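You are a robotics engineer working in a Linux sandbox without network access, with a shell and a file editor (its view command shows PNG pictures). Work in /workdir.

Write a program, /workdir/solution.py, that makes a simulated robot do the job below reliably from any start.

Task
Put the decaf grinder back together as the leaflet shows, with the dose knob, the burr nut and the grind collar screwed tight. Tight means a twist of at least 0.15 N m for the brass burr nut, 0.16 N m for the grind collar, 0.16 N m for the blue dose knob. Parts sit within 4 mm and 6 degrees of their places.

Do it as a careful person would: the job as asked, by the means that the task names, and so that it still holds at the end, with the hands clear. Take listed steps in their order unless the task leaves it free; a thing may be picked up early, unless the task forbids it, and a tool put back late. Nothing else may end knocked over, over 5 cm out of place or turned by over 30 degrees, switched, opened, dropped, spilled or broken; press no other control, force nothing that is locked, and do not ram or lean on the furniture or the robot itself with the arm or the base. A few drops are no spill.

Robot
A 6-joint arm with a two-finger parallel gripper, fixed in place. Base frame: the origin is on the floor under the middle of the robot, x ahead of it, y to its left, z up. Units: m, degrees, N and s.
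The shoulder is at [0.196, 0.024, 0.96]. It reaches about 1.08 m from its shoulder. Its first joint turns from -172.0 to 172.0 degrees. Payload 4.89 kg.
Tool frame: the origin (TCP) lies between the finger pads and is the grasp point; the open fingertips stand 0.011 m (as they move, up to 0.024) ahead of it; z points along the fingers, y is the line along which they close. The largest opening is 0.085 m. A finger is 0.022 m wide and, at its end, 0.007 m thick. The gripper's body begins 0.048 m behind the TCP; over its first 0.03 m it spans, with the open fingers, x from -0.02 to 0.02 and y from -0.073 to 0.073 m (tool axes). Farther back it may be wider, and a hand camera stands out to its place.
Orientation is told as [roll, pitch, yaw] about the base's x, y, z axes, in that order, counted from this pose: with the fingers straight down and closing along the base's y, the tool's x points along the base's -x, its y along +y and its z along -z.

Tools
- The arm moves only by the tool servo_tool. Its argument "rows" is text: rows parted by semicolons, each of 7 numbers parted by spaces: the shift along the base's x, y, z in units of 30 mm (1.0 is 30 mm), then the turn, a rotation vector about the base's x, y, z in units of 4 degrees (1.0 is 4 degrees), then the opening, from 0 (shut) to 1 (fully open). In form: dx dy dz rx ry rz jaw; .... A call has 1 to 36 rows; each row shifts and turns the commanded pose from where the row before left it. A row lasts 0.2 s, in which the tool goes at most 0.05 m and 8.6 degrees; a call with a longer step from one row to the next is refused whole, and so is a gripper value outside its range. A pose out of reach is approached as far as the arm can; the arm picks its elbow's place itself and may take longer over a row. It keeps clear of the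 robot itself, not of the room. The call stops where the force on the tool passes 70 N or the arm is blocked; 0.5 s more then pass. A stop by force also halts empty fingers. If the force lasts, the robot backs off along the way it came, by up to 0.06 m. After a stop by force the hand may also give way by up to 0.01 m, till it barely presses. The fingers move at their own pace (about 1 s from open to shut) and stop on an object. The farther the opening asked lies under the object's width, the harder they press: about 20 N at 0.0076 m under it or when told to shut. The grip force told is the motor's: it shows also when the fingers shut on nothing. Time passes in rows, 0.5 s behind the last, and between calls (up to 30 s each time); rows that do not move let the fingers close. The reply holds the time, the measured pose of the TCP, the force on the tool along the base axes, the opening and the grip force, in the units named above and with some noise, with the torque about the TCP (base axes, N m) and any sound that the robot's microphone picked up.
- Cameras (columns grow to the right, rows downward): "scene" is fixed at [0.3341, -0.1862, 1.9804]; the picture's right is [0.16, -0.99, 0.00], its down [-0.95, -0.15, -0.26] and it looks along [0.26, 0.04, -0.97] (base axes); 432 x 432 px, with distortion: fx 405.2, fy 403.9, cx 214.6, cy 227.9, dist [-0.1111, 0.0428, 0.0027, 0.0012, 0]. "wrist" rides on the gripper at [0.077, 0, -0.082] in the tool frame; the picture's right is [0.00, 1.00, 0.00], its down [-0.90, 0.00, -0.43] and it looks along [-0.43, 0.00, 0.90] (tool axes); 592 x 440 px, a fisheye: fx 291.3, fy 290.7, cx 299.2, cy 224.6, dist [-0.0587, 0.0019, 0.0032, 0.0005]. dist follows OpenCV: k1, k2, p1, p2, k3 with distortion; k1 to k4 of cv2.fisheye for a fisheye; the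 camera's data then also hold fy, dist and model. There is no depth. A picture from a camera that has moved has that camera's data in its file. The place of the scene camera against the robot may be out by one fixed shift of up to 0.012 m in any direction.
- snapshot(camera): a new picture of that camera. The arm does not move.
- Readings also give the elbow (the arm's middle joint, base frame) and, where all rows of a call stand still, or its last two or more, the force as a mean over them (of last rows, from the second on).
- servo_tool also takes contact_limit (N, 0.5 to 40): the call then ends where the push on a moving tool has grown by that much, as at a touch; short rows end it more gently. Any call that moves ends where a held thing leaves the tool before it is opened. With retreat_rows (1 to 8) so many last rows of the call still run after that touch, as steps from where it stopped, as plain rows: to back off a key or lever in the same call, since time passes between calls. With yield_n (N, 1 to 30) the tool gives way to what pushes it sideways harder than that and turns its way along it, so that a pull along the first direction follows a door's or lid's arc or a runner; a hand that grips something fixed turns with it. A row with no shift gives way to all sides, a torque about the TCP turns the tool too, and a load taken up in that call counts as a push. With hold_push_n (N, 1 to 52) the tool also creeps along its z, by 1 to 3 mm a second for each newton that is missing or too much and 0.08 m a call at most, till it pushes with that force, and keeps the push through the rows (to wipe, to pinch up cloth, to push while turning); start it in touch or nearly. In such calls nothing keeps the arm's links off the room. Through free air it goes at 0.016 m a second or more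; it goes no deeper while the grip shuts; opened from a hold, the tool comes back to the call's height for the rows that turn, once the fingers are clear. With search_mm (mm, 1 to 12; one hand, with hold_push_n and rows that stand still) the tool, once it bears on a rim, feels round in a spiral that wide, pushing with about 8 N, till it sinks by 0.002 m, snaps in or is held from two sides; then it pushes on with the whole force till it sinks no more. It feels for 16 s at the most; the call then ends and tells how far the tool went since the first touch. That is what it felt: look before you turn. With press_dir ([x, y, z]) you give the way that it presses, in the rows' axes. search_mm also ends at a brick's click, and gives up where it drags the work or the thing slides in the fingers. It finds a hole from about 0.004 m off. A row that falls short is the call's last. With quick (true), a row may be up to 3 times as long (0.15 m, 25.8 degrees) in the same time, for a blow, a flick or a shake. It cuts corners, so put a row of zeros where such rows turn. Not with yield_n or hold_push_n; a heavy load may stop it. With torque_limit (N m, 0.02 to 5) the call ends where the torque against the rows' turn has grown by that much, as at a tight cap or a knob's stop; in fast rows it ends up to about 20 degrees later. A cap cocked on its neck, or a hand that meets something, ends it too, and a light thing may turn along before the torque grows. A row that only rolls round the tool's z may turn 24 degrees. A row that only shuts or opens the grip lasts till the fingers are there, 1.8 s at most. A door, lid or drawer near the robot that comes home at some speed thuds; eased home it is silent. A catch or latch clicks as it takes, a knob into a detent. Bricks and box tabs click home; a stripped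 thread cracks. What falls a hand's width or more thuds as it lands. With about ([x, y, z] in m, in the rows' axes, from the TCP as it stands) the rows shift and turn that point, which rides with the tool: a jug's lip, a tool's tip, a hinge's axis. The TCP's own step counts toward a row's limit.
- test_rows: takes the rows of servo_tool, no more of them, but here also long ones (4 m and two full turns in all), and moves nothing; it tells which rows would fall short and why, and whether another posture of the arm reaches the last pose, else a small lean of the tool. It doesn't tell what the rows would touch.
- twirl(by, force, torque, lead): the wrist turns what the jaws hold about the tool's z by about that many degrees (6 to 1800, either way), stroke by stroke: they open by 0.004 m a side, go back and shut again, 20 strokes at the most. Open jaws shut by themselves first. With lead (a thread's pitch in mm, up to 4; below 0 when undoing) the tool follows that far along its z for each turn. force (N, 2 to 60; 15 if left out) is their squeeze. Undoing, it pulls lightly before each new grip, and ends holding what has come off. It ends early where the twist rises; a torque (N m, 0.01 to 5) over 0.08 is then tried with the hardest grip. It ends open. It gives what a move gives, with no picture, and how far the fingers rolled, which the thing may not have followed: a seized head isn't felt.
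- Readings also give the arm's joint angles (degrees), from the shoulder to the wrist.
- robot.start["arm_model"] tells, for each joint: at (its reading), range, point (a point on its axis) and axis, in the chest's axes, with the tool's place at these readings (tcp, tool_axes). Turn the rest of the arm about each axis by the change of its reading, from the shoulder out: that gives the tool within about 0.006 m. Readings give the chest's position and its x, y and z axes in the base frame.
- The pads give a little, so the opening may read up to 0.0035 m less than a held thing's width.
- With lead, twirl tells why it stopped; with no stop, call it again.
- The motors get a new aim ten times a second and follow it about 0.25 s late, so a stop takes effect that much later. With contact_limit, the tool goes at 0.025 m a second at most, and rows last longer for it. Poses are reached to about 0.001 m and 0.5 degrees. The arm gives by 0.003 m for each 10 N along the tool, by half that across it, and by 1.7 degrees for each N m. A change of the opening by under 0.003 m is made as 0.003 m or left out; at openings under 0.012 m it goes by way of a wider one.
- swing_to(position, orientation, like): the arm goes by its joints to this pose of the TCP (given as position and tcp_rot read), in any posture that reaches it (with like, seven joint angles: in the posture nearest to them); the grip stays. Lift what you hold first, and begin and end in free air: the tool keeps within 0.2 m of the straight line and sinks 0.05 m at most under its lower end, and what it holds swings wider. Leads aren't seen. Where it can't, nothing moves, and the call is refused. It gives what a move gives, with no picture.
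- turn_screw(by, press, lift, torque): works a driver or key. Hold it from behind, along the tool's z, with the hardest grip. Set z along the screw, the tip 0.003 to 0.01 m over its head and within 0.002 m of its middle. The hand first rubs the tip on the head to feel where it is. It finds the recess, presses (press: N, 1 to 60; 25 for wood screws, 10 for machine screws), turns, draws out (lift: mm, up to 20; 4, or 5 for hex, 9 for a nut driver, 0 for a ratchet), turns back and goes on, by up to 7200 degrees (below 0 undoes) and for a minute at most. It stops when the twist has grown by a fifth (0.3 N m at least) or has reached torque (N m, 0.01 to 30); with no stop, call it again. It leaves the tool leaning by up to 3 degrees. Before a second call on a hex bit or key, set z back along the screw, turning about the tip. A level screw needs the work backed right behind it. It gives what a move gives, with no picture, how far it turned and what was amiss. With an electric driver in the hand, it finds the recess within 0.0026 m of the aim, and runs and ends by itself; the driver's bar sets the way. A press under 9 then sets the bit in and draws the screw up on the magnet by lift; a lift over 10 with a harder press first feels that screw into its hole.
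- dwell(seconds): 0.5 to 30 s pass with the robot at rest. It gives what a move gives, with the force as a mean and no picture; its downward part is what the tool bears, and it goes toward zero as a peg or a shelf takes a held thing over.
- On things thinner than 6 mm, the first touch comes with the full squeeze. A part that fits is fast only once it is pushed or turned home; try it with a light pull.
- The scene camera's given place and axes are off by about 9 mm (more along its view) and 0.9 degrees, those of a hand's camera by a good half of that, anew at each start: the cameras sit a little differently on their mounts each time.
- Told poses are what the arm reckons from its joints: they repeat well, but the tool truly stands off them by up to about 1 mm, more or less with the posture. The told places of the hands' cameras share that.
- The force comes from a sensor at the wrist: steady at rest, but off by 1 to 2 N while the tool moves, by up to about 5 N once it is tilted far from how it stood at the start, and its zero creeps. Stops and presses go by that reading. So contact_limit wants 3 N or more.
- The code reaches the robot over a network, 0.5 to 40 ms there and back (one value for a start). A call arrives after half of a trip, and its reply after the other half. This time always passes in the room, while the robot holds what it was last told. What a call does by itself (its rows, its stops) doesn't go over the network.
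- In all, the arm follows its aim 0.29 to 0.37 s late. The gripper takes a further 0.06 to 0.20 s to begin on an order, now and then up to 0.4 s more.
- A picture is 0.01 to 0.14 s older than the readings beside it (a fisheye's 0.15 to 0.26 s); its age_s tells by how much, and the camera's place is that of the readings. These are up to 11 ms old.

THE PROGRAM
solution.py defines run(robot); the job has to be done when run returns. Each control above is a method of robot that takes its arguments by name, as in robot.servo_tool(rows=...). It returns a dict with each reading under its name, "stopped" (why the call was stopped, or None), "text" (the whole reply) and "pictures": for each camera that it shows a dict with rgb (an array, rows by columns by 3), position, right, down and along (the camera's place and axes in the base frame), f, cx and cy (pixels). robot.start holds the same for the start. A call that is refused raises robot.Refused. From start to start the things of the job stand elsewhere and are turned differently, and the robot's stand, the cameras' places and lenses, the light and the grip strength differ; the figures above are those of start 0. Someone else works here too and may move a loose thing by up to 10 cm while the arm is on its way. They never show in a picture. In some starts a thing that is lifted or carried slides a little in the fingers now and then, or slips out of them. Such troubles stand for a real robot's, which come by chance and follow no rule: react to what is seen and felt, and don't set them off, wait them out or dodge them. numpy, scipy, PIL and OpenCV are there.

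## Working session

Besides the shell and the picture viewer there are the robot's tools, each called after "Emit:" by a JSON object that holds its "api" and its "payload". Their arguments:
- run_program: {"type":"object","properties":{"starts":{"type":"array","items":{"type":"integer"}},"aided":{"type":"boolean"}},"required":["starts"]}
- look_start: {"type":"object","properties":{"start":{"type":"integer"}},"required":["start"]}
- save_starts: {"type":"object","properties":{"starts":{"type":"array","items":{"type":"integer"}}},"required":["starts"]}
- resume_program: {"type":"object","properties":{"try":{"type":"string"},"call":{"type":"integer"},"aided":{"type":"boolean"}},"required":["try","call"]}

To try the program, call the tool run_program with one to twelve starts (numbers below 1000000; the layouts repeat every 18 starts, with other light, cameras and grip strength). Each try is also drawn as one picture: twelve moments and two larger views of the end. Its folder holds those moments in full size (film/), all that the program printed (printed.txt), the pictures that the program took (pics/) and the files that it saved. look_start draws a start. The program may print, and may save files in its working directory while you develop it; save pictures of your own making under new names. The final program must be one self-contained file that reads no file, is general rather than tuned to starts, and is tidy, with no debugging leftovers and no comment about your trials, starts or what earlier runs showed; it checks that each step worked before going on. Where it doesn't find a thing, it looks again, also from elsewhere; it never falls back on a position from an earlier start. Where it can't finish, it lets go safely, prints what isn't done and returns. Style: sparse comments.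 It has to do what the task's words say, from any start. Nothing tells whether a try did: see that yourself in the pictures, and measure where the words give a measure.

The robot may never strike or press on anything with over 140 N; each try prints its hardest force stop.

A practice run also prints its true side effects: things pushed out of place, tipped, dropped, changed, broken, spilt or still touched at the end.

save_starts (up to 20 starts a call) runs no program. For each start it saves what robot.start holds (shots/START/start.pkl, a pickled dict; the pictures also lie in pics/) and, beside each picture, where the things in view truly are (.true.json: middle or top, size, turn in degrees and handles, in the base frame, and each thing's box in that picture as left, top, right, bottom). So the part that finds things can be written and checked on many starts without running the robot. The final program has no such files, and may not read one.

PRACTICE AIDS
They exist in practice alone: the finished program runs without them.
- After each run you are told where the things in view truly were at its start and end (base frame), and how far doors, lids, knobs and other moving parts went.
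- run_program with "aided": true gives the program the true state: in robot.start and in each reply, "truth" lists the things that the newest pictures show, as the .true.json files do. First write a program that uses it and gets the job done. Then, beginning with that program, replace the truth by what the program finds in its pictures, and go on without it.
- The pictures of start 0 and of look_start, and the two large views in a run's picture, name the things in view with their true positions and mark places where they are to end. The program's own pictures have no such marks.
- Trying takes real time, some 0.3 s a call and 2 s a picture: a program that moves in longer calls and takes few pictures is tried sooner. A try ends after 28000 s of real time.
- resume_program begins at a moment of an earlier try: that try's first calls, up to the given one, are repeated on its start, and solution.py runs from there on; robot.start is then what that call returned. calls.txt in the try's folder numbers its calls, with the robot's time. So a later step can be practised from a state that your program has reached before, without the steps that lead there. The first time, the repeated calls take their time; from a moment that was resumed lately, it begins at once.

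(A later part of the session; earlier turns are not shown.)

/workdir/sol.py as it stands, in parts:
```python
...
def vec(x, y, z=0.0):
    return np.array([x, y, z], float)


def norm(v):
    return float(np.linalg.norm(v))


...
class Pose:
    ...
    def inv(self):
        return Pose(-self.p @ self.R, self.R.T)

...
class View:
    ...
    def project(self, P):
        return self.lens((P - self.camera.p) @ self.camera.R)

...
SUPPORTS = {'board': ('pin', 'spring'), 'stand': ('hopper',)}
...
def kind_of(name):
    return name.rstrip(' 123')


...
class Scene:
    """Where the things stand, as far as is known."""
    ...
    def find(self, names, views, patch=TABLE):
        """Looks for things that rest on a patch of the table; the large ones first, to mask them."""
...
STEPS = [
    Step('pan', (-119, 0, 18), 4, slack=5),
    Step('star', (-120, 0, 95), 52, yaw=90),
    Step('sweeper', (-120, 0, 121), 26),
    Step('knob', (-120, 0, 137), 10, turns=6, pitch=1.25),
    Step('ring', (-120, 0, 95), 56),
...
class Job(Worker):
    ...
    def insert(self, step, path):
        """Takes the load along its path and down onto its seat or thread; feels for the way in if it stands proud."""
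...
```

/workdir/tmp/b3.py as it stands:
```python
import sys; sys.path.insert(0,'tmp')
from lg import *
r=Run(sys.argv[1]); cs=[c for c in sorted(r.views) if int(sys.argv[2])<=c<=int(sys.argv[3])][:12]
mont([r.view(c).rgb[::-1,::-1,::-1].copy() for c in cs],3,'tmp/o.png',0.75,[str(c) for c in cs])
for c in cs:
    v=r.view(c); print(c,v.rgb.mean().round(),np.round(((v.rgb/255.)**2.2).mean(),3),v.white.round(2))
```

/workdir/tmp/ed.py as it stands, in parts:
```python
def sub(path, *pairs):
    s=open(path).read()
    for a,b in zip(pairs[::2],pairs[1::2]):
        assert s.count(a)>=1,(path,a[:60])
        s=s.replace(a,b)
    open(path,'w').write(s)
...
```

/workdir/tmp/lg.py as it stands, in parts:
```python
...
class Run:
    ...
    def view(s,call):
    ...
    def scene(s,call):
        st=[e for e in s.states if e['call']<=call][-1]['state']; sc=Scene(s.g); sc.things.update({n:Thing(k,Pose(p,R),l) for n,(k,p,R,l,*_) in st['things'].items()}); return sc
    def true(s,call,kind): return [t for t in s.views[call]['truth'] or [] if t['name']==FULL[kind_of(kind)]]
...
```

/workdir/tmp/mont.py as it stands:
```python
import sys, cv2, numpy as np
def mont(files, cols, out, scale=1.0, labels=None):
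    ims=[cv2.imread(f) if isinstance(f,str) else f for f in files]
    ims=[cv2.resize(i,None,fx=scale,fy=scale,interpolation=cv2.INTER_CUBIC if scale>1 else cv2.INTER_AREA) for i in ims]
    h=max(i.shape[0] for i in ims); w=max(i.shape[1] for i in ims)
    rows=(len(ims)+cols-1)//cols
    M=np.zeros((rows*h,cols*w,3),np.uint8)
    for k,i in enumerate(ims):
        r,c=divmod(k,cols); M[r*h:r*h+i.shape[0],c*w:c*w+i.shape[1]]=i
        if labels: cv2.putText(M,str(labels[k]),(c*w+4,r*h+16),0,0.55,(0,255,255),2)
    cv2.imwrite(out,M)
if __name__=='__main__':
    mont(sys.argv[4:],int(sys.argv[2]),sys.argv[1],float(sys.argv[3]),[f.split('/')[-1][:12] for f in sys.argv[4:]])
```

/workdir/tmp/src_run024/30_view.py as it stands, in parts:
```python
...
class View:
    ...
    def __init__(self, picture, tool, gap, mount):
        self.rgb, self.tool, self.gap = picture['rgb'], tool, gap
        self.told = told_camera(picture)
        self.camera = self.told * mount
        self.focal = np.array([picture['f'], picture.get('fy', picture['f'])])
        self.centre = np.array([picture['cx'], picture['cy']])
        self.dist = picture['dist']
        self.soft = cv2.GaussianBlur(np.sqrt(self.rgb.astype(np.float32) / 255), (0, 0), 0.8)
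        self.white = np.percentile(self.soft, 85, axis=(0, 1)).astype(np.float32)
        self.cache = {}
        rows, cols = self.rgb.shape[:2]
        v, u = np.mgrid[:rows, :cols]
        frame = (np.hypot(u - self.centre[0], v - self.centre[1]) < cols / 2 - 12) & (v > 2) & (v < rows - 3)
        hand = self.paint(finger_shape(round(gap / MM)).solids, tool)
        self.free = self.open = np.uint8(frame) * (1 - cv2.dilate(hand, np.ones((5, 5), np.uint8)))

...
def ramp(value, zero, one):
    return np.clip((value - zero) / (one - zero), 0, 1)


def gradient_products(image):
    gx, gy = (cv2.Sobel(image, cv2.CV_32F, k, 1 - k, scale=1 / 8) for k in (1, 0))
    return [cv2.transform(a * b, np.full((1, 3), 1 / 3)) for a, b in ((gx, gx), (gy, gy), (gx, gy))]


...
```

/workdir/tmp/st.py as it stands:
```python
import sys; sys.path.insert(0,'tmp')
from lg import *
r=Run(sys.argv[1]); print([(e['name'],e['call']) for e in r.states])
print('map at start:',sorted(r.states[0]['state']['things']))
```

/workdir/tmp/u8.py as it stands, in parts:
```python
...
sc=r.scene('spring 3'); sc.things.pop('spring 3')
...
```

View /workdir/tmp/o.png

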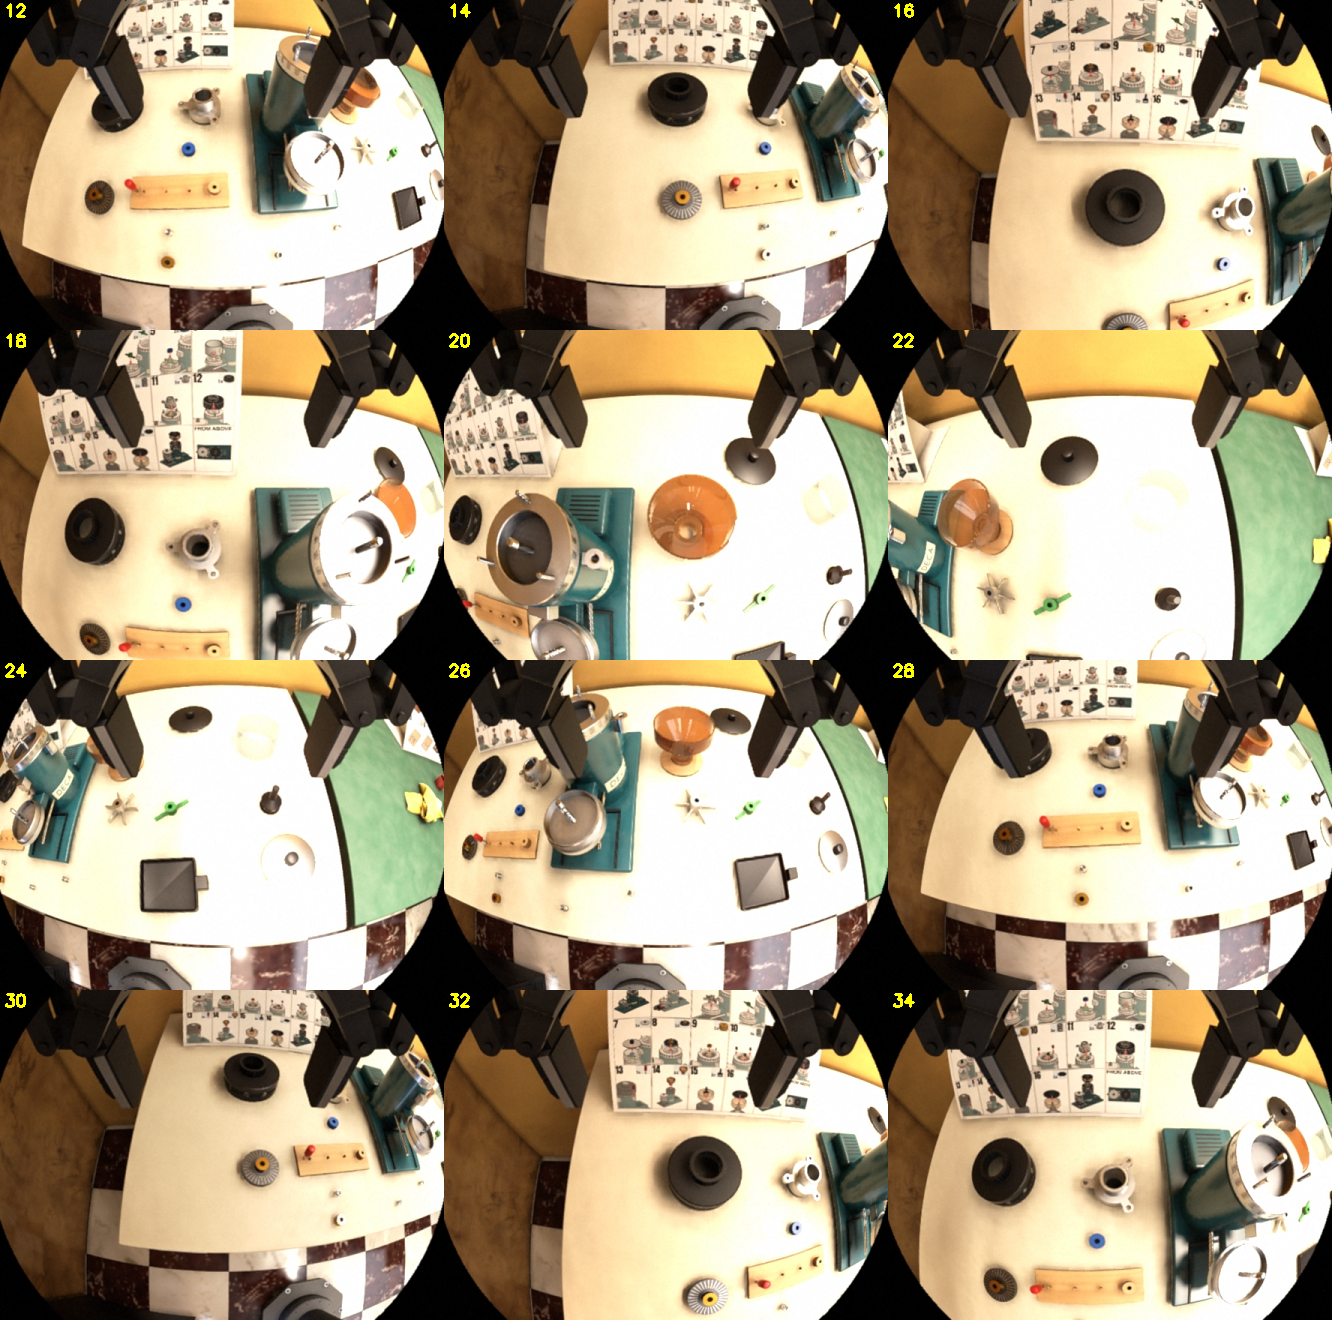

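```bash
cd /workdir; cat tmp/ed.py; cat build.py; cat > tmp/b4.py <<'E'
# survey replay: b4.py RUN [nviews]
import sys; sys.path.insert(0,'tmp')
from lg import *
import time
for name in sys.argv[1:]:
    r=Run(name); cs=sorted(r.views)[1:13]
    views=[r.view(c) for c in cs]; sc=Scene(r.g); t0=time.time()
    names=[*SUPPORTS, *(s.name for s in STEPS)]
    sc.find(names,views); out=[]
    for n in names:
        if n not in sc.things: out.append(f'{n} MISSING'); continue
        t=sc.things[n]; err=''
        if n not in SUPPORTS:
            ts=[k for c in cs for k in r.true(c,n)]
            e=min([norm((np.array(k['centre'])-t.centre)[:2]) for k in ts],default=-1)*1000
            err=f' ERR{e:.0f}' if e>(13 if n=='carrier' else 4) else ''
        out.append(f'{n} {t.score:.2f}{err}')
    print(name,round(time.time()-t0),', '.join(out),flush=True)
E
python3 tmp/b4.py 024_start127 022_start110 021_start106 2>&1 | tail -5; nproc
```

```text
def sub(path, *pairs):
    s=open(path).read()
    for a,b in zip(pairs[::2],pairs[1::2]):
        assert s.count(a)>=1,(path,a[:60])
        s=s.replace(a,b)
    open(path,'w').write(s)
def cut(path,a,b,new):
    s=open(path).read(); i=s.index(a); j=s.index(b,i) if b else len(s)
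    open(path,'w').write(s[:i]+new+s[j:])
import sys, glob, re
source = '\n\n\n'.join(open(f).read().strip('\n') for f in sorted(glob.glob('src/*.py')))
open('sol.py', 'w').write(source + '\n')
if sys.argv[1:]:
    source = '\n\n\n'.join([source] + [open(f).read().strip('\n') for f in sys.argv[1:]])
else:
    source = source.replace("    def note(self, *words, **values):\n        pass\n\n", '')
    source = re.sub(r'(?m)^ *self\.note\(.*\n', '', source)
open('solution.py', 'w').write(source + '\n')
    r=Run(name); cs=sorted(r.views)[1:13]
  File "/workdir/tmp/lg.py", line 9, in __init__
    s.L=pickle.load(open(s.dir+'/log.pkl','rb')); s.states=[e for e in s.L if e['what']=='state']
                    ~~~~^^^^^^^^^^^^^^^^^^^^^^^
FileNotFoundError: [Errno 2] No such file or directory: 'keep/021_start106/log.pkl'
2
```

```bash
cd /workdir; (python3 tmp/b4.py 024_start127 020_start88 2>&1 | tail -5) & python3 tmp/b4.py 022_start110 020_start91 2>&1 | tail -5; wait
python3 - <<'E'
import sys; sys.path.insert(0,'tmp')
from ed import *
sub('src/30_view.py',"""        self.soft = cv2.GaussianBlur(np.sqrt(self.rgb.astype(np.float32) / 255), (0, 0), 0.8)
""","""        self.soft = cv2.GaussianBlur(develop(self.rgb), (0, 0), 0.8)
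""","""def gradient_products(""",'''def develop(rgb):
    """The picture with more contrast in its shadows, and where it is nearly burnt out."""
    rgb = np.float32(rgb)
    return np.sqrt(rgb / 255) + 0.08 * ramp(rgb.min(2, keepdims=True), 232, 253)


def gradient_products(''')
E
python3 build.py dev/log.py; (python3 tmp/b4.py 024_start127 020_start88 2>&1 | tail -5) & python3 tmp/b4.py 022_start110 020_start91 2>&1 | tail -5; wait
```

```text
022_start110 34 board 0.68, stand 0.58, pan 0.80, star 0.45, sweeper 0.44, knob 0.86, ring MISSING, doser lid 0.43, burr 0.85, nut 0.84, spring 1 0.66, spring 2 0.58, spring 3 0.53, carrier 0.47, collar 0.82, pin 0.75, hopper 0.66, guard 0.75, hopper lid 0.90
020_start91 30 board 0.69, stand 0.52, pan 0.83, star 0.49, sweeper 0.76, knob 0.86, ring 0.65, doser lid 0.85, burr 0.77, nut 0.80, spring 1 0.80, spring 2 0.79, spring 3 0.77, carrier 0.50, collar 0.83, pin 0.73, hopper 0.61, guard 0.80, hopper lid 0.86
024_start127 37 board 0.70, stand 0.50, pan 0.82, star MISSING, sweeper 0.73, knob 0.85, ring MISSING, doser lid 0.61, burr 0.79, nut 0.76, spring 1 0.69, spring 2 0.65, spring 3 0.62, carrier 0.50, collar 0.83, pin 0.70, hopper 0.63, guard 0.81, hopper lid 0.87
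020_start88 32 board 0.67, stand 0.79, pan 0.81, star 0.49, sweeper 0.72, knob 0.80, ring 0.49, doser lid 0.74, burr 0.81, nut 0.81, spring 1 0.77, spring 2 0.74, spring 3 0.65, carrier 0.45 ERR17, collar 0.84, pin 0.74, hopper 0.76, guard 0.78, hopper lid 0.88
022_start110 32 board 0.68, stand 0.56, pan 0.80, star 0.50, sweeper 0.49, knob 0.86, ring 0.48, doser lid 0.66, burr 0.85, nut 0.84, spring 1 0.66, spring 2 0.58, spring 3 0.53, carrier 0.48, collar 0.82, pin 0.75, hopper 0.66, guard 0.75, hopper lid 0.90
020_start91 28 board 0.69, stand 0.52, pan 0.82, star 0.52, sweeper 0.76, knob 0.86, ring 0.72, doser lid 0.87, burr 0.77, nut 0.82, spring 1 0.80, spring 2 0.79, spring 3 0.77, carrier 0.50, collar 0.83, pin 0.73, hopper 0.61, guard 0.80, hopper lid 0.86
024_start127 34 board 0.70, stand 0.49, pan 0.83, star 0.39, sweeper 0.75, knob 0.86, ring 0.55, doser lid 0.74, burr 0.79, nut 0.80, spring 1 0.68, spring 2 0.65, spring 3 0.64, carrier 0.51, collar 0.83, pin 0.70, hopper 0.63, guard 0.81, hopper lid 0.87
020_start88 29 board 0.67, stand 0.79, pan 0.81, star 0.52, sweeper 0.72, knob 0.80, ring 0.54, doser lid 0.81, burr 0.81, nut 0.81, spring 1 0.77, spring 2 0.75, spring 3 0.65, carrier 0.45 ERR17, collar 0.84, pin 0.74, hopper 0.76, guard 0.78, hopper lid 0.88
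```

```bash
cd /workdir; python3 tmp/b3.py 022_start110 12 26 >/dev/null; python3 - <<'E'
import sys; sys.path.insert(0,'tmp')
from lg import *
r=Run('024_start127'); v=r.view(22); u=v.project(r.g(vec(0.112,-0.454,0.03))).astype(int)
print(v.rgb[u[1],u[0]-60:u[0]+60:2].min(1)); print(v.rgb[u[1]-50:u[1]+50:2,u[0]].min(1))
E
```

```text
[252 255 255 254 255 253 255 254 255 252 243 240 237 235 229 228 228 233
 247 253 255 253 255 253 254 255 254 255 254 255 255 252 255 252 255 255
 255 254 255 252 253 253 255 255 255 254 255 253 255 255 246 242 242 248
 253 255 255 255 255 255]
[254 255 253 254 254 248 244 240 243 243 249 253 255 255 255 255 254 253
 255 255 253 255 253 254 255 255 253 255 254 255 255 255 253 254 253 248
 233 222 221 222 230 227 229 233 232 237 240 250 253 254]
```

View /workdir/tmp/o.png

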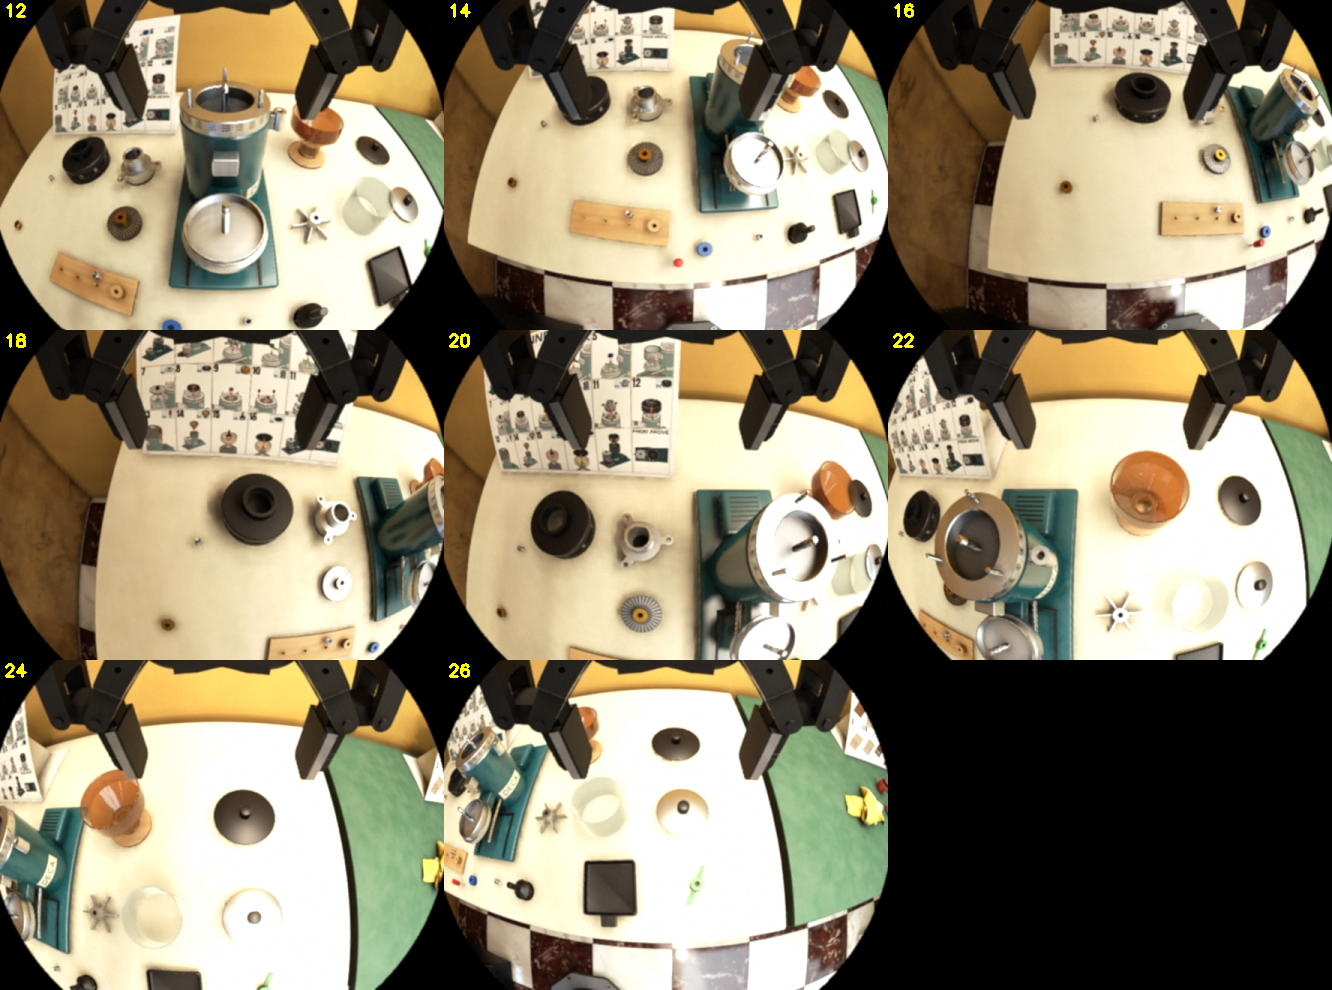

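```bash
cd /workdir; python3 tmp/st.py 024_start131; cat tmp/r1.py; python3 tmp/a1.py 024_start131 pan 0 260 0.11 | cut -c1-190 | head -70
```

```text
[('pan', 27), ('star', 225), ('sweeper', 383), ('knob', 422), ('ring', 1176), ('burr', 1555), ('nut', 1722), ('spring 1', 1849), ('spring 2', 2159), ('spring 3', 2603), ('carrier', 3150), ('collar', 3179), ('pin', 3363), ('hopper', 3445)]
map at start: ['board', 'burr', 'carrier', 'collar', 'doser lid', 'grinder', 'guard', 'hopper', 'hopper lid', 'knob', 'leaflet', 'nut', 'pan', 'pin', 'plate', 'ring', 'spring 1', 'spring 2', 'spring 3', 'stand', 'star', 'sweeper', 'wall']
from lg import *
for n in (110,111,112,113,114,115):
    r=Run(f'022_start{n}'); G=Pose(*r.states[0]['state']['things']['grinder'][1:3]).inv()
    L=[e for e in r.L if e['what'] in('call','note')]
    for i,e in enumerate(L):
        if e['what']=='call' and e['reading']['stopped'] and 'contact_limit' not in e['args'] and 'left the tool' not in e['reading']['stopped']:
            print('=====',n)
            for k in L[i-4:i+3]:
                if k['what']=='note': print('   note',k['words'],r1(G(k['values']['pose'][0])) if 'pose' in k['values'] else '')
                else:
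                    d=k['reading']; R=G.R@Rotation.from_euler('xyz',d['tcp_rot'],degrees=True).as_matrix()@FINGERS_DOWN
                    print(k['call'],k['rows'],k['args'],r1(G(d['position'])),'z',np.round(R[:,2],2),'x',np.round(R[:,0],2),round(d['finger_gap']*1000),d['ft_force'],(d['stopped'] or '')[:150],[x[:80] for x in k['extra'] if 'sound' in x])
29 ('sight', 'pan') sc 0.84 c [-204, -308, 13] tilt 0 | true [-204, -308, 13] tilt 0 yaw 11.0
32 ('sight', 'pan') sc 0.72 c [-204, -309, 13] tilt 0 | true [-204, -308, 13] tilt 0 yaw 11.0
36 ('gripped', 'pan') c [-205, -308, 12] tilt 0 | true [-204, -308, 13] tilt 0 yaw 12.0
37 ('dropped', 'pan') c [-170, -131, 172] tilt 7 | true [-204, -308, 13] tilt 0 yaw 12.0
46 ('search', 'pan') (np.float64(0.63), [-167.0, -195.0, 0.0], 0)
52 ('sight', 'pan') sc 0.71 c [-172, -201, 21] tilt 12 up | true [-172, -200, 24] tilt 12 yaw -37.0
55 ('sight', 'pan') sc 0.72 c [-172, -200, 23] tilt 14 up | true [-172, -200, 24] tilt 12 yaw -37.0
59 ('gripped', 'pan') c [-171, -201, 23] tilt 14 | true [-172, -200, 24] tilt 12 yaw -36.0
62 ('hover', 'pan') c [-160, -220, 38] tilt 0 | true [-161, -219, 39] tilt 2 yaw -120.0
    63 {'contact_limit': 4} [-201, -197, 56] [0, 3, -31] [-1.6, 0.6, 1.2] 22.1 stopped in row 5: the force on the tool changed by
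67 ('sight', 'pan') sc 0.70 c [-162, -220, 13] tilt 0 | true [-161, -217, 25] tilt 16 yaw -116.0
70 ('sight', 'pan') sc 0.29 c [-162, -222, 13] tilt 0 | true [-161, -217, 25] tilt 16 yaw -116.0
75 ('gripped', 'pan') c [-163, -221, 13] tilt 0 | true [-163, -221, 32] tilt 22 yaw -119.0
78 ('hover', 'pan') c [-240, 0, 63] tilt 0 | true [-241, -1, 82] tilt 22 yaw -92.0
    79 {} [-243, 3, 57] [1, -18, -2] [-0.4, -0.2, -5.7] 22.1 stopped in row 9: the force on the tool passed its
    80 {} [-234, 3, 53] [1, -17, -2] [0.3, -0.9, -1.3] 22.1 stopped in row 6: the force on the tool passed its
81 ('lowered', 'pan') c [-186, 2, 27] tilt 5 | true [-241, -1, 82] tilt 22 yaw -92.0
83 ('hover', 'pan') c [-187, 3, 41] tilt 6 | true [-185, 3, 60] tilt 18 yaw -92.0
    84 {} [-231, 4, 62] [1, -16, -2] [0.6, -0.4, -0.8] 22.1 stopped in row 5: the force on the tool passed its
    85 {'contact_limit': 4} [-232, 4, 60] [1, -16, -2] [0.2, -0.6, -0.4] 22.1 stopped in row 2: the force on the tool changed by
85 ('lowered', 'pan') c [-181, 3, 32] tilt 6 | true [-185, 3, 60] tilt 18 yaw -92.0
87 ('hover', 'pan') c [-183, 3, 40] tilt 7 | true [-182, 3, 60] tilt 18 yaw -92.0
    88 {} [-226, 4, 61] [1, -16, -2] [0.4, -0.5, -2.8] 22.1 stopped in row 4: the force on the tool passed its
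91 ('hover', 'pan') c [-161, 460, 38] tilt 0 | true [-164, 459, 61] tilt 28 yaw -47.0
    93 {'contact_limit': 4} [-199, 423, 36] [0, -22, 43] [0.2, -0.6, 1.3] 22.1 stopped in row 6: the force on the tool changed by
97 ('sight', 'pan') sc 0.55 c [-158, 459, 13] tilt 0 | true [-153, 464, 13] tilt 0 yaw -46.0
100 ('sight', 'pan') sc 0.67 c [-155, 463, 13] tilt 0 | true [-153, 464, 13] tilt 0 yaw -46.0
104 ('gripped', 'pan') c [-155, 465, 12] tilt 0 | true [-154, 465, 13] tilt 0 yaw -45.0
108 ('hover', 'pan') c [-240, 1, 63] tilt 0 | true [-241, 0, 63] tilt 0 yaw -90.0
    110 {'contact_limit': 4} [-187, -1, 58] [0, -22, -1] [1.2, -0.5, 0.0] 22.1 stopped in row 4: the force on the tool changed by
110 ('lowered', 'pan') c [-131, -1, 35] tilt 0 | true [-241, 0, 63] tilt 0 yaw -90.0
111 ('searched', 'pan') c [-135, -5, 33] tilt 1 | true [-241, 0, 63] tilt 0 yaw -90.0
113 ('hover', 'pan') c [-136, -4, 40] tilt 0 | true [-136, -5, 40] tilt 2 yaw -95.0
    118 {'contact_limit': 4} [-187, 0, 57] [0, -22, 0] [0.2, -0.3, 0.5] 22.1 stopped in row 4: the force on the tool changed by
118 ('lowered', 'pan') c [-132, 1, 34] tilt 0 | true [-136, -5, 40] tilt 2 yaw -95.0
119 ('searched', 'pan') c [-136, -6, 33] tilt 1 | true [-136, -5, 40] tilt 2 yaw -95.0
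121 ('hover', 'pan') c [-137, -4, 40] tilt 1 | true [-137, -5, 40] tilt 3 yaw -95.0
125 ('hover', 'pan') c [-160, 460, 38] tilt 0 | true [-159, 460, 38] tilt 2 yaw -46.0
    126 {'contact_limit': 4} [-198, 421, 36] [0, -20, 45] [0.4, -1.0, -0.3] 22.1 stopped in row 6: the force on the tool changed by
130 ('sight', 'pan') sc 0.80 c [-158, 460, 12] tilt 0 | true [-159, 460, 13] tilt 0 yaw -46.0
133 ('sight', 'pan') sc 0.72 c [-159, 461, 13] tilt 0 | true [-159, 460, 13] tilt 0 yaw -46.0
137 ('gripped', 'pan') c [-160, 461, 12] tilt 0 | true [-161, 461, 13] tilt 0 yaw -44.0
141 ('hover', 'pan') c [-241, 1, 63] tilt 0 | true [-242, 1, 63] tilt 0 yaw -90.0
    145 {'contact_limit': 4} [-187, 0, 59] [0, -22, 0] [0.2, -0.7, 0.9] 22.1 stopped in row 4: the force on the tool changed by
145 ('lowered', 'pan') c [-132, 0, 35] tilt 0 | true [-242, 1, 63] tilt 0 yaw -90.0
    146 {'hold_push_n': 8, 'search_mm': 4, 'press_dir': [0, 0, -1]} [-188, 3, 53] [1, -23, -1] [1.5, -1.7, 0.9] 22.1 stopped in row 2: it sank and bears again, or is h
146 ('searched', 'pan') c [-133, 3, 30] tilt 2 | true [-242, 1, 63] tilt 0 yaw -90.0
147 ('slid', 'pan') c [-123, 3, 30] tilt 1 | true [-242, 1, 63] tilt 0 yaw -90.0
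    148 {} [-183, 32, 74] [-5, -24, -4] [0.6, -4.2, 3.2] 23.9 stopped in row 5: the force on the tool passed its
    149 {} [-146, 97, 81] [-4, -24, -3] [0.9, -1.5, 0.3] 0.0 stopped in row 4: the held thing left the tool; th
157 ('search', 'pan') (np.float64(0.41), [-121.0, 18.0, 21.0], 0)
163 ('sight', 'pan') sc 0.59 c [-124, 27, 35] tilt 0 up | true [-125, 28, 36] tilt 0 yaw -162.0
166 ('sight', 'pan') sc 0.61 c [-124, 27, 35] tilt 0 up | true [-125, 28, 36] tilt 0 yaw -162.0
169 ('gripped', 'pan') c [-124, 27, 35] tilt 0 | true [-124, 28, 36] tilt 0 yaw -162.0
    175 {'contact_limit': 4} [-186, 0, 57] [0, -22, 1] [-0.1, -1.1, 1.9] 22.1 stopped in row 4: the force on the tool changed by
175 ('lowered', 'pan') c [-132, 0, 35] tilt 0 | true [-124, 28, 36] tilt 0 yaw -162.0
176 ('searched', 'pan') c [-130, -2, 34] tilt 1 | true [-124, 28, 36] tilt 0 yaw -162.0
    177 {'contact_limit': 4} [-178, 0, 56] [0, -23, -3] [0.7, -1.5, 1.0] 22.1 stopped in row 5: the force on the tool changed by
177 ('slid', 'pan') c [-124, -4, 34] tilt 1 | true [-124, 28, 36] tilt 0 yaw -162.0
178 ('slid', 'pan') c [-123, -4, 34] tilt 1 | true [-124, 28, 36] tilt 0 yaw -162.0
181 ('hover', 'pan') c [-159, -220, 39] tilt 0 | true [-160, -218, 41] tilt 2 yaw -119.0
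    182 {'contact_limit': 4} [-207, -193, 49] [0, -22, -29] [0.4, -0.1, 0.9] 22.1 stopped in row 5: the force on the tool changed by
186 ('sight', 'pan') sc 0.70 c [-161, -219, 13] tilt 0 | true [-160, -217, 24] tilt 13 yaw -116.0
189 ('sight', 'pan') sc 0.28 c [-162, -218, 13] tilt 0 | true [-160, -217, 24] tilt 13 yaw -116.0
193 ('gripped', 'pan') c [-164, -218, 13] tilt 0 | true [-160, -218, 28] tilt 9 yaw -114.0
196 ('hover', 'pan') c [-240, 0, 63] tilt 0 | true [-237, 1, 78] tilt 8 yaw -89.0
    197 {} [-230, 4, 58] [1, -19, -1] [1.1, -0.7, -1.4] 22.1 stopped in row 10: the force on the tool passed it
    198 {} [-221, 4, 54] [1, -16, -2] [1.2, -1.3, -1.1] 22.1 stopped in row 6: the force on the tool passed its
199 ('lowered', 'pan') c [-172, 3, 27] tilt 6 | true [-237, 1, 78] tilt 8 yaw -89.0
201 ('hover', 'pan') c [-174, 4, 40] tilt 7 | true [-172, 4, 66] tilt 15 yaw -92.0
```

View /workdir/tmp/o.png

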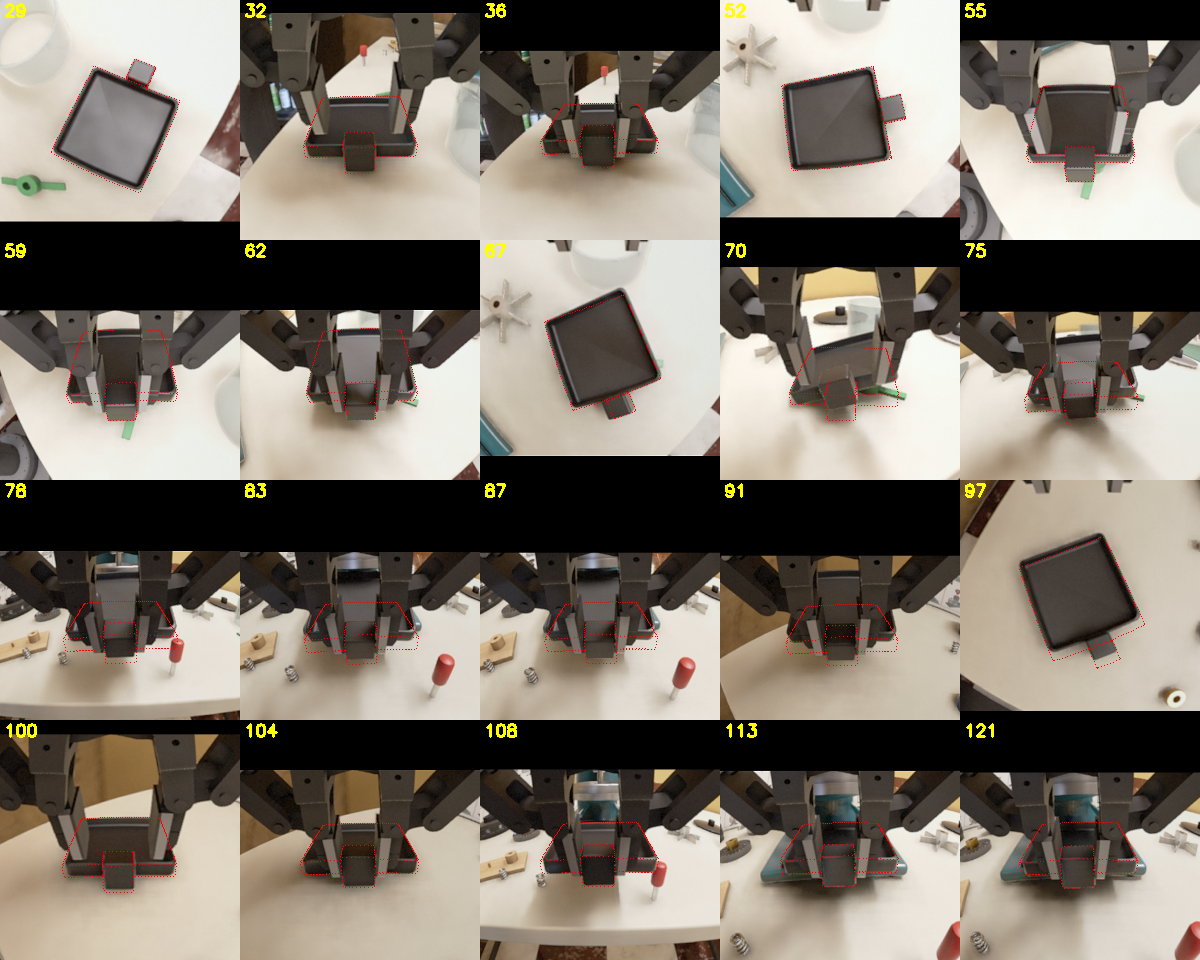

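```bash
cd /workdir; cat > tmp/b5.py <<'E'
# where dropped things landed
import sys; sys.path.insert(0,'tmp')
from lg import *
for n in sys.argv[1:]:
    r=Run(n); failed=[e['words'][1] for e in r.notes if e['words'][0]=='failed']
    for e in r.notes:
        if e['words'][0]=='dropped':
            name=e['words'][1]; P=Pose(*e['values']['pose']); end=min([s['call'] for s in r.states if s['call']>e['call']],default=99999)
            first=None
            for c in sorted(r.views):
                if e['call']<c<=end:
                    ts=r.true(c,name)
                    if kind_of(name)=='spring':
                        sc=r.scene(c); ts=[t for t in ts if all(norm(np.array(t['centre'])-o.centre)>0.012 for k,o in sc.things.items() if o.kind=='spring' and k!=name)]
                    if ts: first=ts[0]; break
            print(n[-3:],name,e['call'],'from',np.round(r.g.inv()(P.p)*1000).astype(int),'to',first and (np.round(r.g.inv()(np.array(first['centre']))*1000).astype(int).tolist(),first['tilt']),'calls',min(end,r.L[-1]['call'])-e['call'],'FAILED' if name in failed else '')
    print('   failed:',failed)
E
python3 tmp/b5.py 024_start{124,125,126,127,128,129,130,132,133}
```

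```text
124 sweeper 81 from [-73 -76  58] to ([-74, -95, 20], 20) calls 65 
124 sweeper 118 from [-130  -60  161] to ([-117, -119, 9], 0) calls 28 
124 knob 155 from [-135   -5  161] to ([-521, -225, -732], 0) calls 42 FAILED
124 ring 206 from [-155 -120  124] to ([-147, -105, 42], 14) calls 43 
124 doser lid 259 from [-119    1  202] to ([-222, -240, 16], 180) calls 215 FAILED
124 burr 482 from [  0   0 224] to None calls 469 FAILED
124 spring 1 1985 from [ 39  80 219] to ([176, 116, 9], 106) calls 144 FAILED
124 pin 2225 from [  0 -68 186] to ([0, -69, 174], 0) calls 25 
   failed: ['knob', 'doser lid', 'burr', 'nut', 'spring 1']
125 star 56 from [-129  -61  161] to ([-136, -104, 24], 16) calls 50 
125 sweeper 117 from [50 83 60] to ([65, 103, 9], 0) calls 36 
125 knob 162 from [-150   30  161] to ([-216, 125, 8], 0) calls 39 
125 doser lid 234 from [-140  -51  171] to ([-141, -96, 27], 16) calls 45 
125 spring 1 335 from [ 40  49 224] to ([40, 68, 27], 0) calls 33 
125 spring 2 382 from [-90 -70 185] to ([-106, -139, 7], 90) calls 36 
125 pin 488 from [  0 -69 230] to ([-48, -235, 8], 90) calls 38 
125 guard 553 from [ -30 -320   13] to ([-22, -361, 31], 0) calls 30 
   failed: []
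126 sweeper 78 from [-72 -70  95] to ([-106, -88, 8], 0) calls 31 
126 burr 181 from [  0   0 221] to ([8, 21, 201], 102) calls 48 FAILED
126 nut 239 from [ -1   0 224] to ([34, 124, 11], 90) calls 122 FAILED
126 spring 1 375 from [ 31   0 225] to ([-21, 0, 178], 0) calls 469 FAILED
126 spring 2 859 from [-22  37 224] to ([-89, 99, 6], 90) calls 288 
126 spring 3 1161 from [-97 108 209] to ([-105, 115, 6], 90) calls 30 
126 collar 1216 from [  0 200  72] to ([-2, 238, 35], 6) calls 70 
126 hopper 1315 from [ 61 -60 251] to ([79, -106, 50], 0) calls 87 
126 guard 1413 from [  0 -30 337] to ([-216, -191, 15], 108) calls 93 
   failed: ['burr', 'nut', 'spring 1']
127 pan 53 from [-162  -97  161] to ([-223, -159, 14], 0) calls 34 
127 knob 145 from [-145   79  142] to ([-163, 106, 8], 0) calls 38 
127 burr 232 from [  0   0 222] to ([0, 0, 184], 0) calls 21 
127 spring 2 314 from [-61  81 221] to ([-94, 115, 7], 90) calls 55 
127 collar 424 from [ 10 350  49] to ([23, 354, 30], 0) calls 34 
127 guard 506 from [  0   0 339] to ([1, 13, 280], 69) calls 498 FAILED
   failed: ['ring', 'guard']
128 star 59 from [-120  -79  145] to ([-113, -97, 15], 173) calls 155 FAILED
128 sweeper 224 from [-142   77   84] to ([-115, 112, 9], 0) calls 350 FAILED
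128 ring 602 from [-140  -20  202] to ([-260, -119, 32], 180) calls 63 
128 doser lid 675 from [-130  -14  192] to ([-142, -66, 34], 180) calls 42 FAILED
128 nut 744 from [  0   0 221] to ([0, 0, 211], 0) calls 32 
128 spring 1 790 from [ 40  30 225] to ([39, 55, 27], 0) calls 620 FAILED
128 spring 3 1448 from [ 19 407  74] to ([48, 45, 27], 0) calls 479 FAILED
128 carrier 1937 from [  0  21 224] to ([-238, 133, 28], 90) calls 54 FAILED
128 hopper 2156 from [ 100 -110  160] to ([176, -150, 39], 61) calls 240 FAILED
   failed: ['star', 'sweeper', 'doser lid', 'spring 1', 'spring 3', 'carrier', 'pin', 'hopper']
129 sweeper 81 from [-74  65  66] to ([-83, 107, 11], 90) calls 59 
129 sweeper 105 from [-108   70  210] to ([-52, 145, 11], 90) calls 35 
129 ring 171 from [-140  -80  164] to ([-155, -133, 31], 0) calls 29 
129 burr 226 from [-50  -1 225] to ([-84, -2, 180], 27) calls 42 
129 spring 2 328 from [-22  38 225] to ([-81, 158, 8], 0) calls 37 
129 collar 416 from [ -1  89 251] to ([1, 123, 39], 10) calls 46 
129 guard 511 from [   0 -110  338] to ([2, -117, 30], 0) calls 29 
129 hopper lid 551 from [ 60 -59 338] to None calls 198 FAILED
   failed: ['hopper lid']
130 star 59 from [-120    0  182] to None calls 185 FAILED
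130 sweeper 253 from [-144  -80   62] to None calls 376 FAILED
130 knob 637 from [-160   40  162] to None calls 37 
130 ring 684 from [-131  -15  192] to None calls 48 
130 carrier 871 from [  0  20 225] to None calls 48 
130 collar 929 from [  0   1 253] to None calls 54 FAILED
130 hopper 1011 from [  1   1 252] to None calls 239 FAILED
   failed: ['star', 'sweeper', 'collar', 'hopper']
132 pan 36 from [-166 -253   81] to ([-174, -304, 14], 0) calls 35 
132 star 80 from [-101 -110  123] to ([-72, -146, 14], 0) calls 35 
132 sweeper 124 from [-120    0  161] to ([-120, 0, 130], 0) calls 24 
132 ring 182 from [-150 -180   27] to ([-130, -206, 32], 0) calls 30 
132 doser lid 222 from [-120   -1  170] to ([-120, -1, 167], 0) calls 20 
132 nut 271 from [  0   1 224] to ([-1, 316, 8], 0) calls 90 
132 guard 524 from [  -1 -270   54] to ([0, -285, 31], 0) calls 30 
132 hopper lid 563 from [ 105 -105  315] to ([150, -113, 25], 11) calls 44 
   failed: []
133 sweeper 79 from [-71  61  59] to ([-72, 64, 27], 0) calls 38 
133 ring 150 from [-140 -100  138] to ([-174, -109, 41], 12) calls 48 
133 spring 1 276 from [ 40 100 190] to ([51, 116, 7], 90) calls 41 
133 spring 2 332 from [-180   40  183] to None calls 619 FAILED
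133 spring 3 965 from [ -90 -109  161] to ([-101, -131, 9], 0) calls 34 
133 collar 1025 from [  0 131 225] to ([3, 151, 30], 0) calls 32 
133 hopper 1086 from [ 87 -97 210] to ([45, -114, 39], 61) calls 64 
   failed: ['spring 2']
```

```bash
cd /workdir; cat > tmp/b6.py <<'E'
import sys,glob; sys.path.insert(0,'tmp')
from lg import *
n=0
for d in sorted(glob.glob('runs/0*')):
    if int(d[5:8]) not in (10,12,13,15,18,20,23): continue
    try: r=Run(d)
    except Exception: continue
    n+=1; last=None
    for e in r.L:
        if e['what']=='note' and e['words'][0]=='gripped': last=e
        if e['what']=='call' and 'left the tool' in (e['reading']['stopped'] or '') and last:
            name=last['words'][1]; p=r.g.inv()(e['reading']['position']); first=None
            for c in sorted(r.views):
                if c>e['call'] and r.true(c,name) and kind_of(name)!='spring': first=r.true(c,name)[0]; break
            print(d[5:],name,'t',round(e['reading']['time_s']-last['time'],1),np.round(p*1000).astype(int),first and (np.round(r.g.inv()(np.array(first['centre']))*1000).astype(int).tolist(),first['tilt'])); last=None
print(n)
E
python3 tmp/b6.py
```

```text
010_start0 pin t 2.5 [-166  166  107] ([-114, 187, 7], 90)
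010_start0 hopper lid t 1.6 [  77 -318   57] ([102, -345, 15], 0)
010_start12 knob t 4.4 [-161  100  145] ([-171, 123, 29], 0)
010_start3 star t 1.8 [-124 -160  158] ([-124, -165, 14], 0)
010_start6 pan t 2.0 [-208 -414  122] ([-214, -383, 14], 0)
010_start8 star t 2.0 [-116 -154  160] ([-109, -150, 14], 0)
010_start8 star t 1.6 [-109 -150  134] ([-113, -149, 14], 0)
010_start8 ring t 4.8 [-152  -88  167] ([-133, -136, 32], 0)
010_start8 nut t 2.9 [-38 198 135] ([-73, 219, 8], 0)
012_start41 pan t 1.6 [-193 -363  124] ([-204, -305, 13], 0)
012_start43 nut t 2.6 [-158  200   57] ([-213, 253, 8], 180)
012_start43 spring 3 t 10.2 [-44 -64 253] None
013_start43 burr t 2.1 [-38 167 187] ([-73, 151, 14], 0)
013_start52 star t 2.5 [-118 -170  157] ([-89, -148, 14], 0)
013_start52 doser lid t 4.4 [-139 -210   54] ([-135, -226, 16], 0)
013_start62 nut t 1.6 [105 296 119] ([120, 268, 11], 90)
013_start62 hopper lid t 2.6 [ 245 -316   95] ([260, -325, 15], 0)
013_start62 hopper lid t 2.6 [ 237 -317  213] ([253, -323, 15], 0)
013_start62 hopper lid t 2.4 [ 235 -317  213] ([247, -317, 15], 0)
015_start64 burr t 1.7 [-67 183 122] ([-66, 184, 15], 0)
015_start72 pan t 2.1 [-204 -364  119] ([-219, -332, 14], 0)
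015_start72 burr t 1.9 [-62 181 161] ([-63, 181, 14], 0)
015_start72 collar t 3.3 [  0 193 164] ([-27, 199, 30], 0)
015_start72 collar t 2.3 [-23 198 183] ([-33, 194, 30], 0)
015_start75 pan t 12.8 [-203    0   68] ([-217, -1, 37], 6)
015_start75 star t 1.8 [-125 -160  129] ([-120, -157, 14], 0)
015_start75 ring t 7.7 [-198 -162  161] ([-178, -205, 32], 0)
015_start75 doser lid t 3.3 [-160 -316   54] ([-149, -332, 16], 0)
015_start75 collar t 21.2 [  0   0 286] ([1, -1, 214], 0)
015_start75 collar t 1.7 [  1   1 292] ([1, -1, 214], 0)
015_start75 collar t 1.8 [  0   0 291] ([1, -1, 214], 0)
015_start75 collar t 1.6 [  0   0 291] ([1, -1, 214], 0)
015_start75 collar t 1.7 [  0   0 292] ([1, -1, 214], 0)
015_start75 collar t 1.7 [  0   0 291] ([1, -1, 214], 0)
015_start75 collar t 1.7 [  0   0 292] ([1, -1, 214], 0)
015_start75 collar t 1.6 [  1  -1 292] ([1, -1, 214], 0)
015_start75 collar t 1.7 [  0   0 292] ([1, -1, 214], 0)
015_start75 collar t 1.6 [  1   0 290] None
018_start82 ring t 2.8 [-147 -111  121] ([-158, -182, 32], 0)
018_start82 nut t 6.1 [-51 192 234] ([-34, 96, 7], 180)
020_start88 spring 3 t 4.6 [-89 109 184] None
020_start88 carrier t 3.6 [ -6 157 176] ([3, 193, 27], 0)
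020_start90 spring 3 t 5.6 [-88  76 237] None
020_start90 collar t 2.5 [  0 297 110] ([21, 327, 30], 0)
020_start91 guard t 5.2 [   1 -238  158] ([1, -252, 31], 0)
020_start93 spring 3 t 2.4 [ -5 133 189] None
020_start95 star t 2.4 [ -57 -188  118] ([-45, -181, 14], 0)
020_start95 doser lid t 3.8 [-140 -336   54] ([-120, -340, 16], 0)
020_start95 spring 2 t 3.5 [-30 215  70] None
020_start95 hopper lid t 3.0 [  29 -281   54] ([30, -297, 16], 0)
020_start97 guard t 7.0 [  -7 -204  193] ([1, -204, 31], 0)
020_start97 hopper lid t 1.9 [ -29 -289  130] ([-37, -295, 16], 0)
020_start97 hopper lid t 1.9 [ -35 -296  121] ([-37, -299, 16], 0)
020_start98 carrier t 2.1 [ 47 168 153] ([44, 159, 27], 0)
023_start116 spring 3 t 4.3 [-80 203  84] None
023_start116 guard t 1.8 [ -80 -219  187] ([-80, -219, 31], 0)
023_start117 spring 1 t 1.6 [-214  271   58] None
023_start117 spring 1 t 4.5 [-154  224  218] None
023_start119 guard t 2.9 [ -48 -240  122] ([-70, -239, 31], 0)
023_start120 spring 1 t 4.9 [ -74 -117  289] None
023_start120 carrier t 2.2 [-25 149 221] ([8, 152, 27], 0)
023_start120 carrier t 2.3 [ -3 150 233] ([-23, 139, 27], 0)
023_start120 carrier t 1.8 [ -98 -230  119] ([-90, -230, 27], 0)
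023_start120 guard t 10.2 [ -97 -230  172] ([92, -280, 18], 96)
67
```

Emit:
{"api": "save_starts", "payload": {"starts": [200,201,202,203,204,205,206,207,208,209,210,211,212,213,214,215,216,217,218,219]}}

```text
shots/200: start.pkl, pics/000_scene.true.json, pics/000_wrist.true.json
shots/201: start.pkl, pics/000_scene.true.json, pics/000_wrist.true.json
shots/202: start.pkl, pics/000_scene.true.json, pics/000_wrist.true.json
shots/203: start.pkl, pics/000_scene.true.json, pics/000_wrist.true.json
shots/204: start.pkl, pics/000_scene.true.json, pics/000_wrist.true.json
shots/205: start.pkl, pics/000_scene.true.json, pics/000_wrist.true.json
shots/206: start.pkl, pics/000_scene.true.json, pics/000_wrist.true.json
shots/207: start.pkl, pics/000_scene.true.json, pics/000_wrist.true.json
shots/208: start.pkl, pics/000_scene.true.json, pics/000_wrist.true.json
shots/209: start.pkl, pics/000_scene.true.json, pics/000_wrist.true.json
shots/210: start.pkl, pics/000_scene.true.json, pics/000_wrist.true.json
shots/211: start.pkl, pics/000_scene.true.json, pics/000_wrist.true.json
shots/212: start.pkl, pics/000_scene.true.json, pics/000_wrist.true.json
shots/213: start.pkl, pics/000_scene.true.json, pics/000_wrist.true.json
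shots/214: start.pkl, pics/000_scene.true.json, pics/000_wrist.true.json
shots/215: start.pkl, pics/000_scene.true.json, pics/000_wrist.true.json
shots/216: start.pkl, pics/000_scene.true.json, pics/000_wrist.true.json
shots/217: start.pkl, pics/000_scene.true.json, pics/000_wrist.true.json
shots/218: start.pkl, pics/000_scene.true.json, pics/000_wrist.true.json
shots/219: start.pkl, pics/000_scene.true.json, pics/000_wrist.true.json
```

```bash
cd /workdir; ls shots | tr '\n' ' '; ls shots/200 shots/200/pics
```

```text
0 1 10 11 12 13 14 15 16 17 2 200 201 202 203 204 205 206 207 208 209 210 211 212 213 214 215 216 217 218 219 3 4 5 6 7 8 9 shots/200:
pics
start.pkl

shots/200/pics:
000_scene.json
000_scene.png
000_scene.true.json
000_wrist.json
000_wrist.png
000_wrist.true.json
```

Emit:
{"api": "save_starts", "payload": {"starts": [220,221,222,223,224,225,226,227,228,229,230,231,232,233,234,235,236,237,238,239]}}

```text
shots/220: start.pkl, pics/000_scene.true.json, pics/000_wrist.true.json
shots/221: start.pkl, pics/000_scene.true.json, pics/000_wrist.true.json
shots/222: start.pkl, pics/000_scene.true.json, pics/000_wrist.true.json
shots/223: start.pkl, pics/000_scene.true.json, pics/000_wrist.true.json
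shots/224: start.pkl, pics/000_scene.true.json, pics/000_wrist.true.json
shots/225: start.pkl, pics/000_scene.true.json, pics/000_wrist.true.json
shots/226: start.pkl, pics/000_scene.true.json, pics/000_wrist.true.json
shots/227: start.pkl, pics/000_scene.true.json, pics/000_wrist.true.json
shots/228: start.pkl, pics/000_scene.true.json, pics/000_wrist.true.json
shots/229: start.pkl, pics/000_scene.true.json, pics/000_wrist.true.json
shots/230: start.pkl, pics/000_scene.true.json, pics/000_wrist.true.json
shots/231: start.pkl, pics/000_scene.true.json, pics/000_wrist.true.json
shots/232: start.pkl, pics/000_scene.true.json, pics/000_wrist.true.json
shots/233: start.pkl, pics/000_scene.true.json, pics/000_wrist.true.json
shots/234: start.pkl, pics/000_scene.true.json, pics/000_wrist.true.json
shots/235: start.pkl, pics/000_scene.true.json, pics/000_wrist.true.json
shots/236: start.pkl, pics/000_scene.true.json, pics/000_wrist.true.json
shots/237: start.pkl, pics/000_scene.true.json, pics/000_wrist.true.json
shots/238: start.pkl, pics/000_scene.true.json, pics/000_wrist.true.json
shots/239: start.pkl, pics/000_scene.true.json, pics/000_wrist.true.json
```

Emit:
{"api": "save_starts", "payload": {"starts": [240,241,242,243,244,245,246,247,248,249,250,251,252,253,254,255,256,257,258,259]}}

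```text
shots/240: start.pkl, pics/000_scene.true.json, pics/000_wrist.true.json
shots/241: start.pkl, pics/000_scene.true.json, pics/000_wrist.true.json
shots/242: start.pkl, pics/000_scene.true.json, pics/000_wrist.true.json
shots/243: start.pkl, pics/000_scene.true.json, pics/000_wrist.true.json
shots/244: start.pkl, pics/000_scene.true.json, pics/000_wrist.true.json
shots/245: start.pkl, pics/000_scene.true.json, pics/000_wrist.true.json
shots/246: start.pkl, pics/000_scene.true.json, pics/000_wrist.true.json
shots/247: start.pkl, pics/000_scene.true.json, pics/000_wrist.true.json
shots/248: start.pkl, pics/000_scene.true.json, pics/000_wrist.true.json
shots/249: start.pkl, pics/000_scene.true.json, pics/000_wrist.true.json
shots/250: start.pkl, pics/000_scene.true.json, pics/000_wrist.true.json
shots/251: start.pkl, pics/000_scene.true.json, pics/000_wrist.true.json
shots/252: start.pkl, pics/000_scene.true.json, pics/000_wrist.true.json
shots/253: start.pkl, pics/000_scene.true.json, pics/000_wrist.true.json
shots/254: start.pkl, pics/000_scene.true.json, pics/000_wrist.true.json
shots/255: start.pkl, pics/000_scene.true.json, pics/000_wrist.true.json
shots/256: start.pkl, pics/000_scene.true.json, pics/000_wrist.true.json
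shots/257: start.pkl, pics/000_scene.true.json, pics/000_wrist.true.json
shots/258: start.pkl, pics/000_scene.true.json, pics/000_wrist.true.json
shots/259: start.pkl, pics/000_scene.true.json, pics/000_wrist.true.json
```

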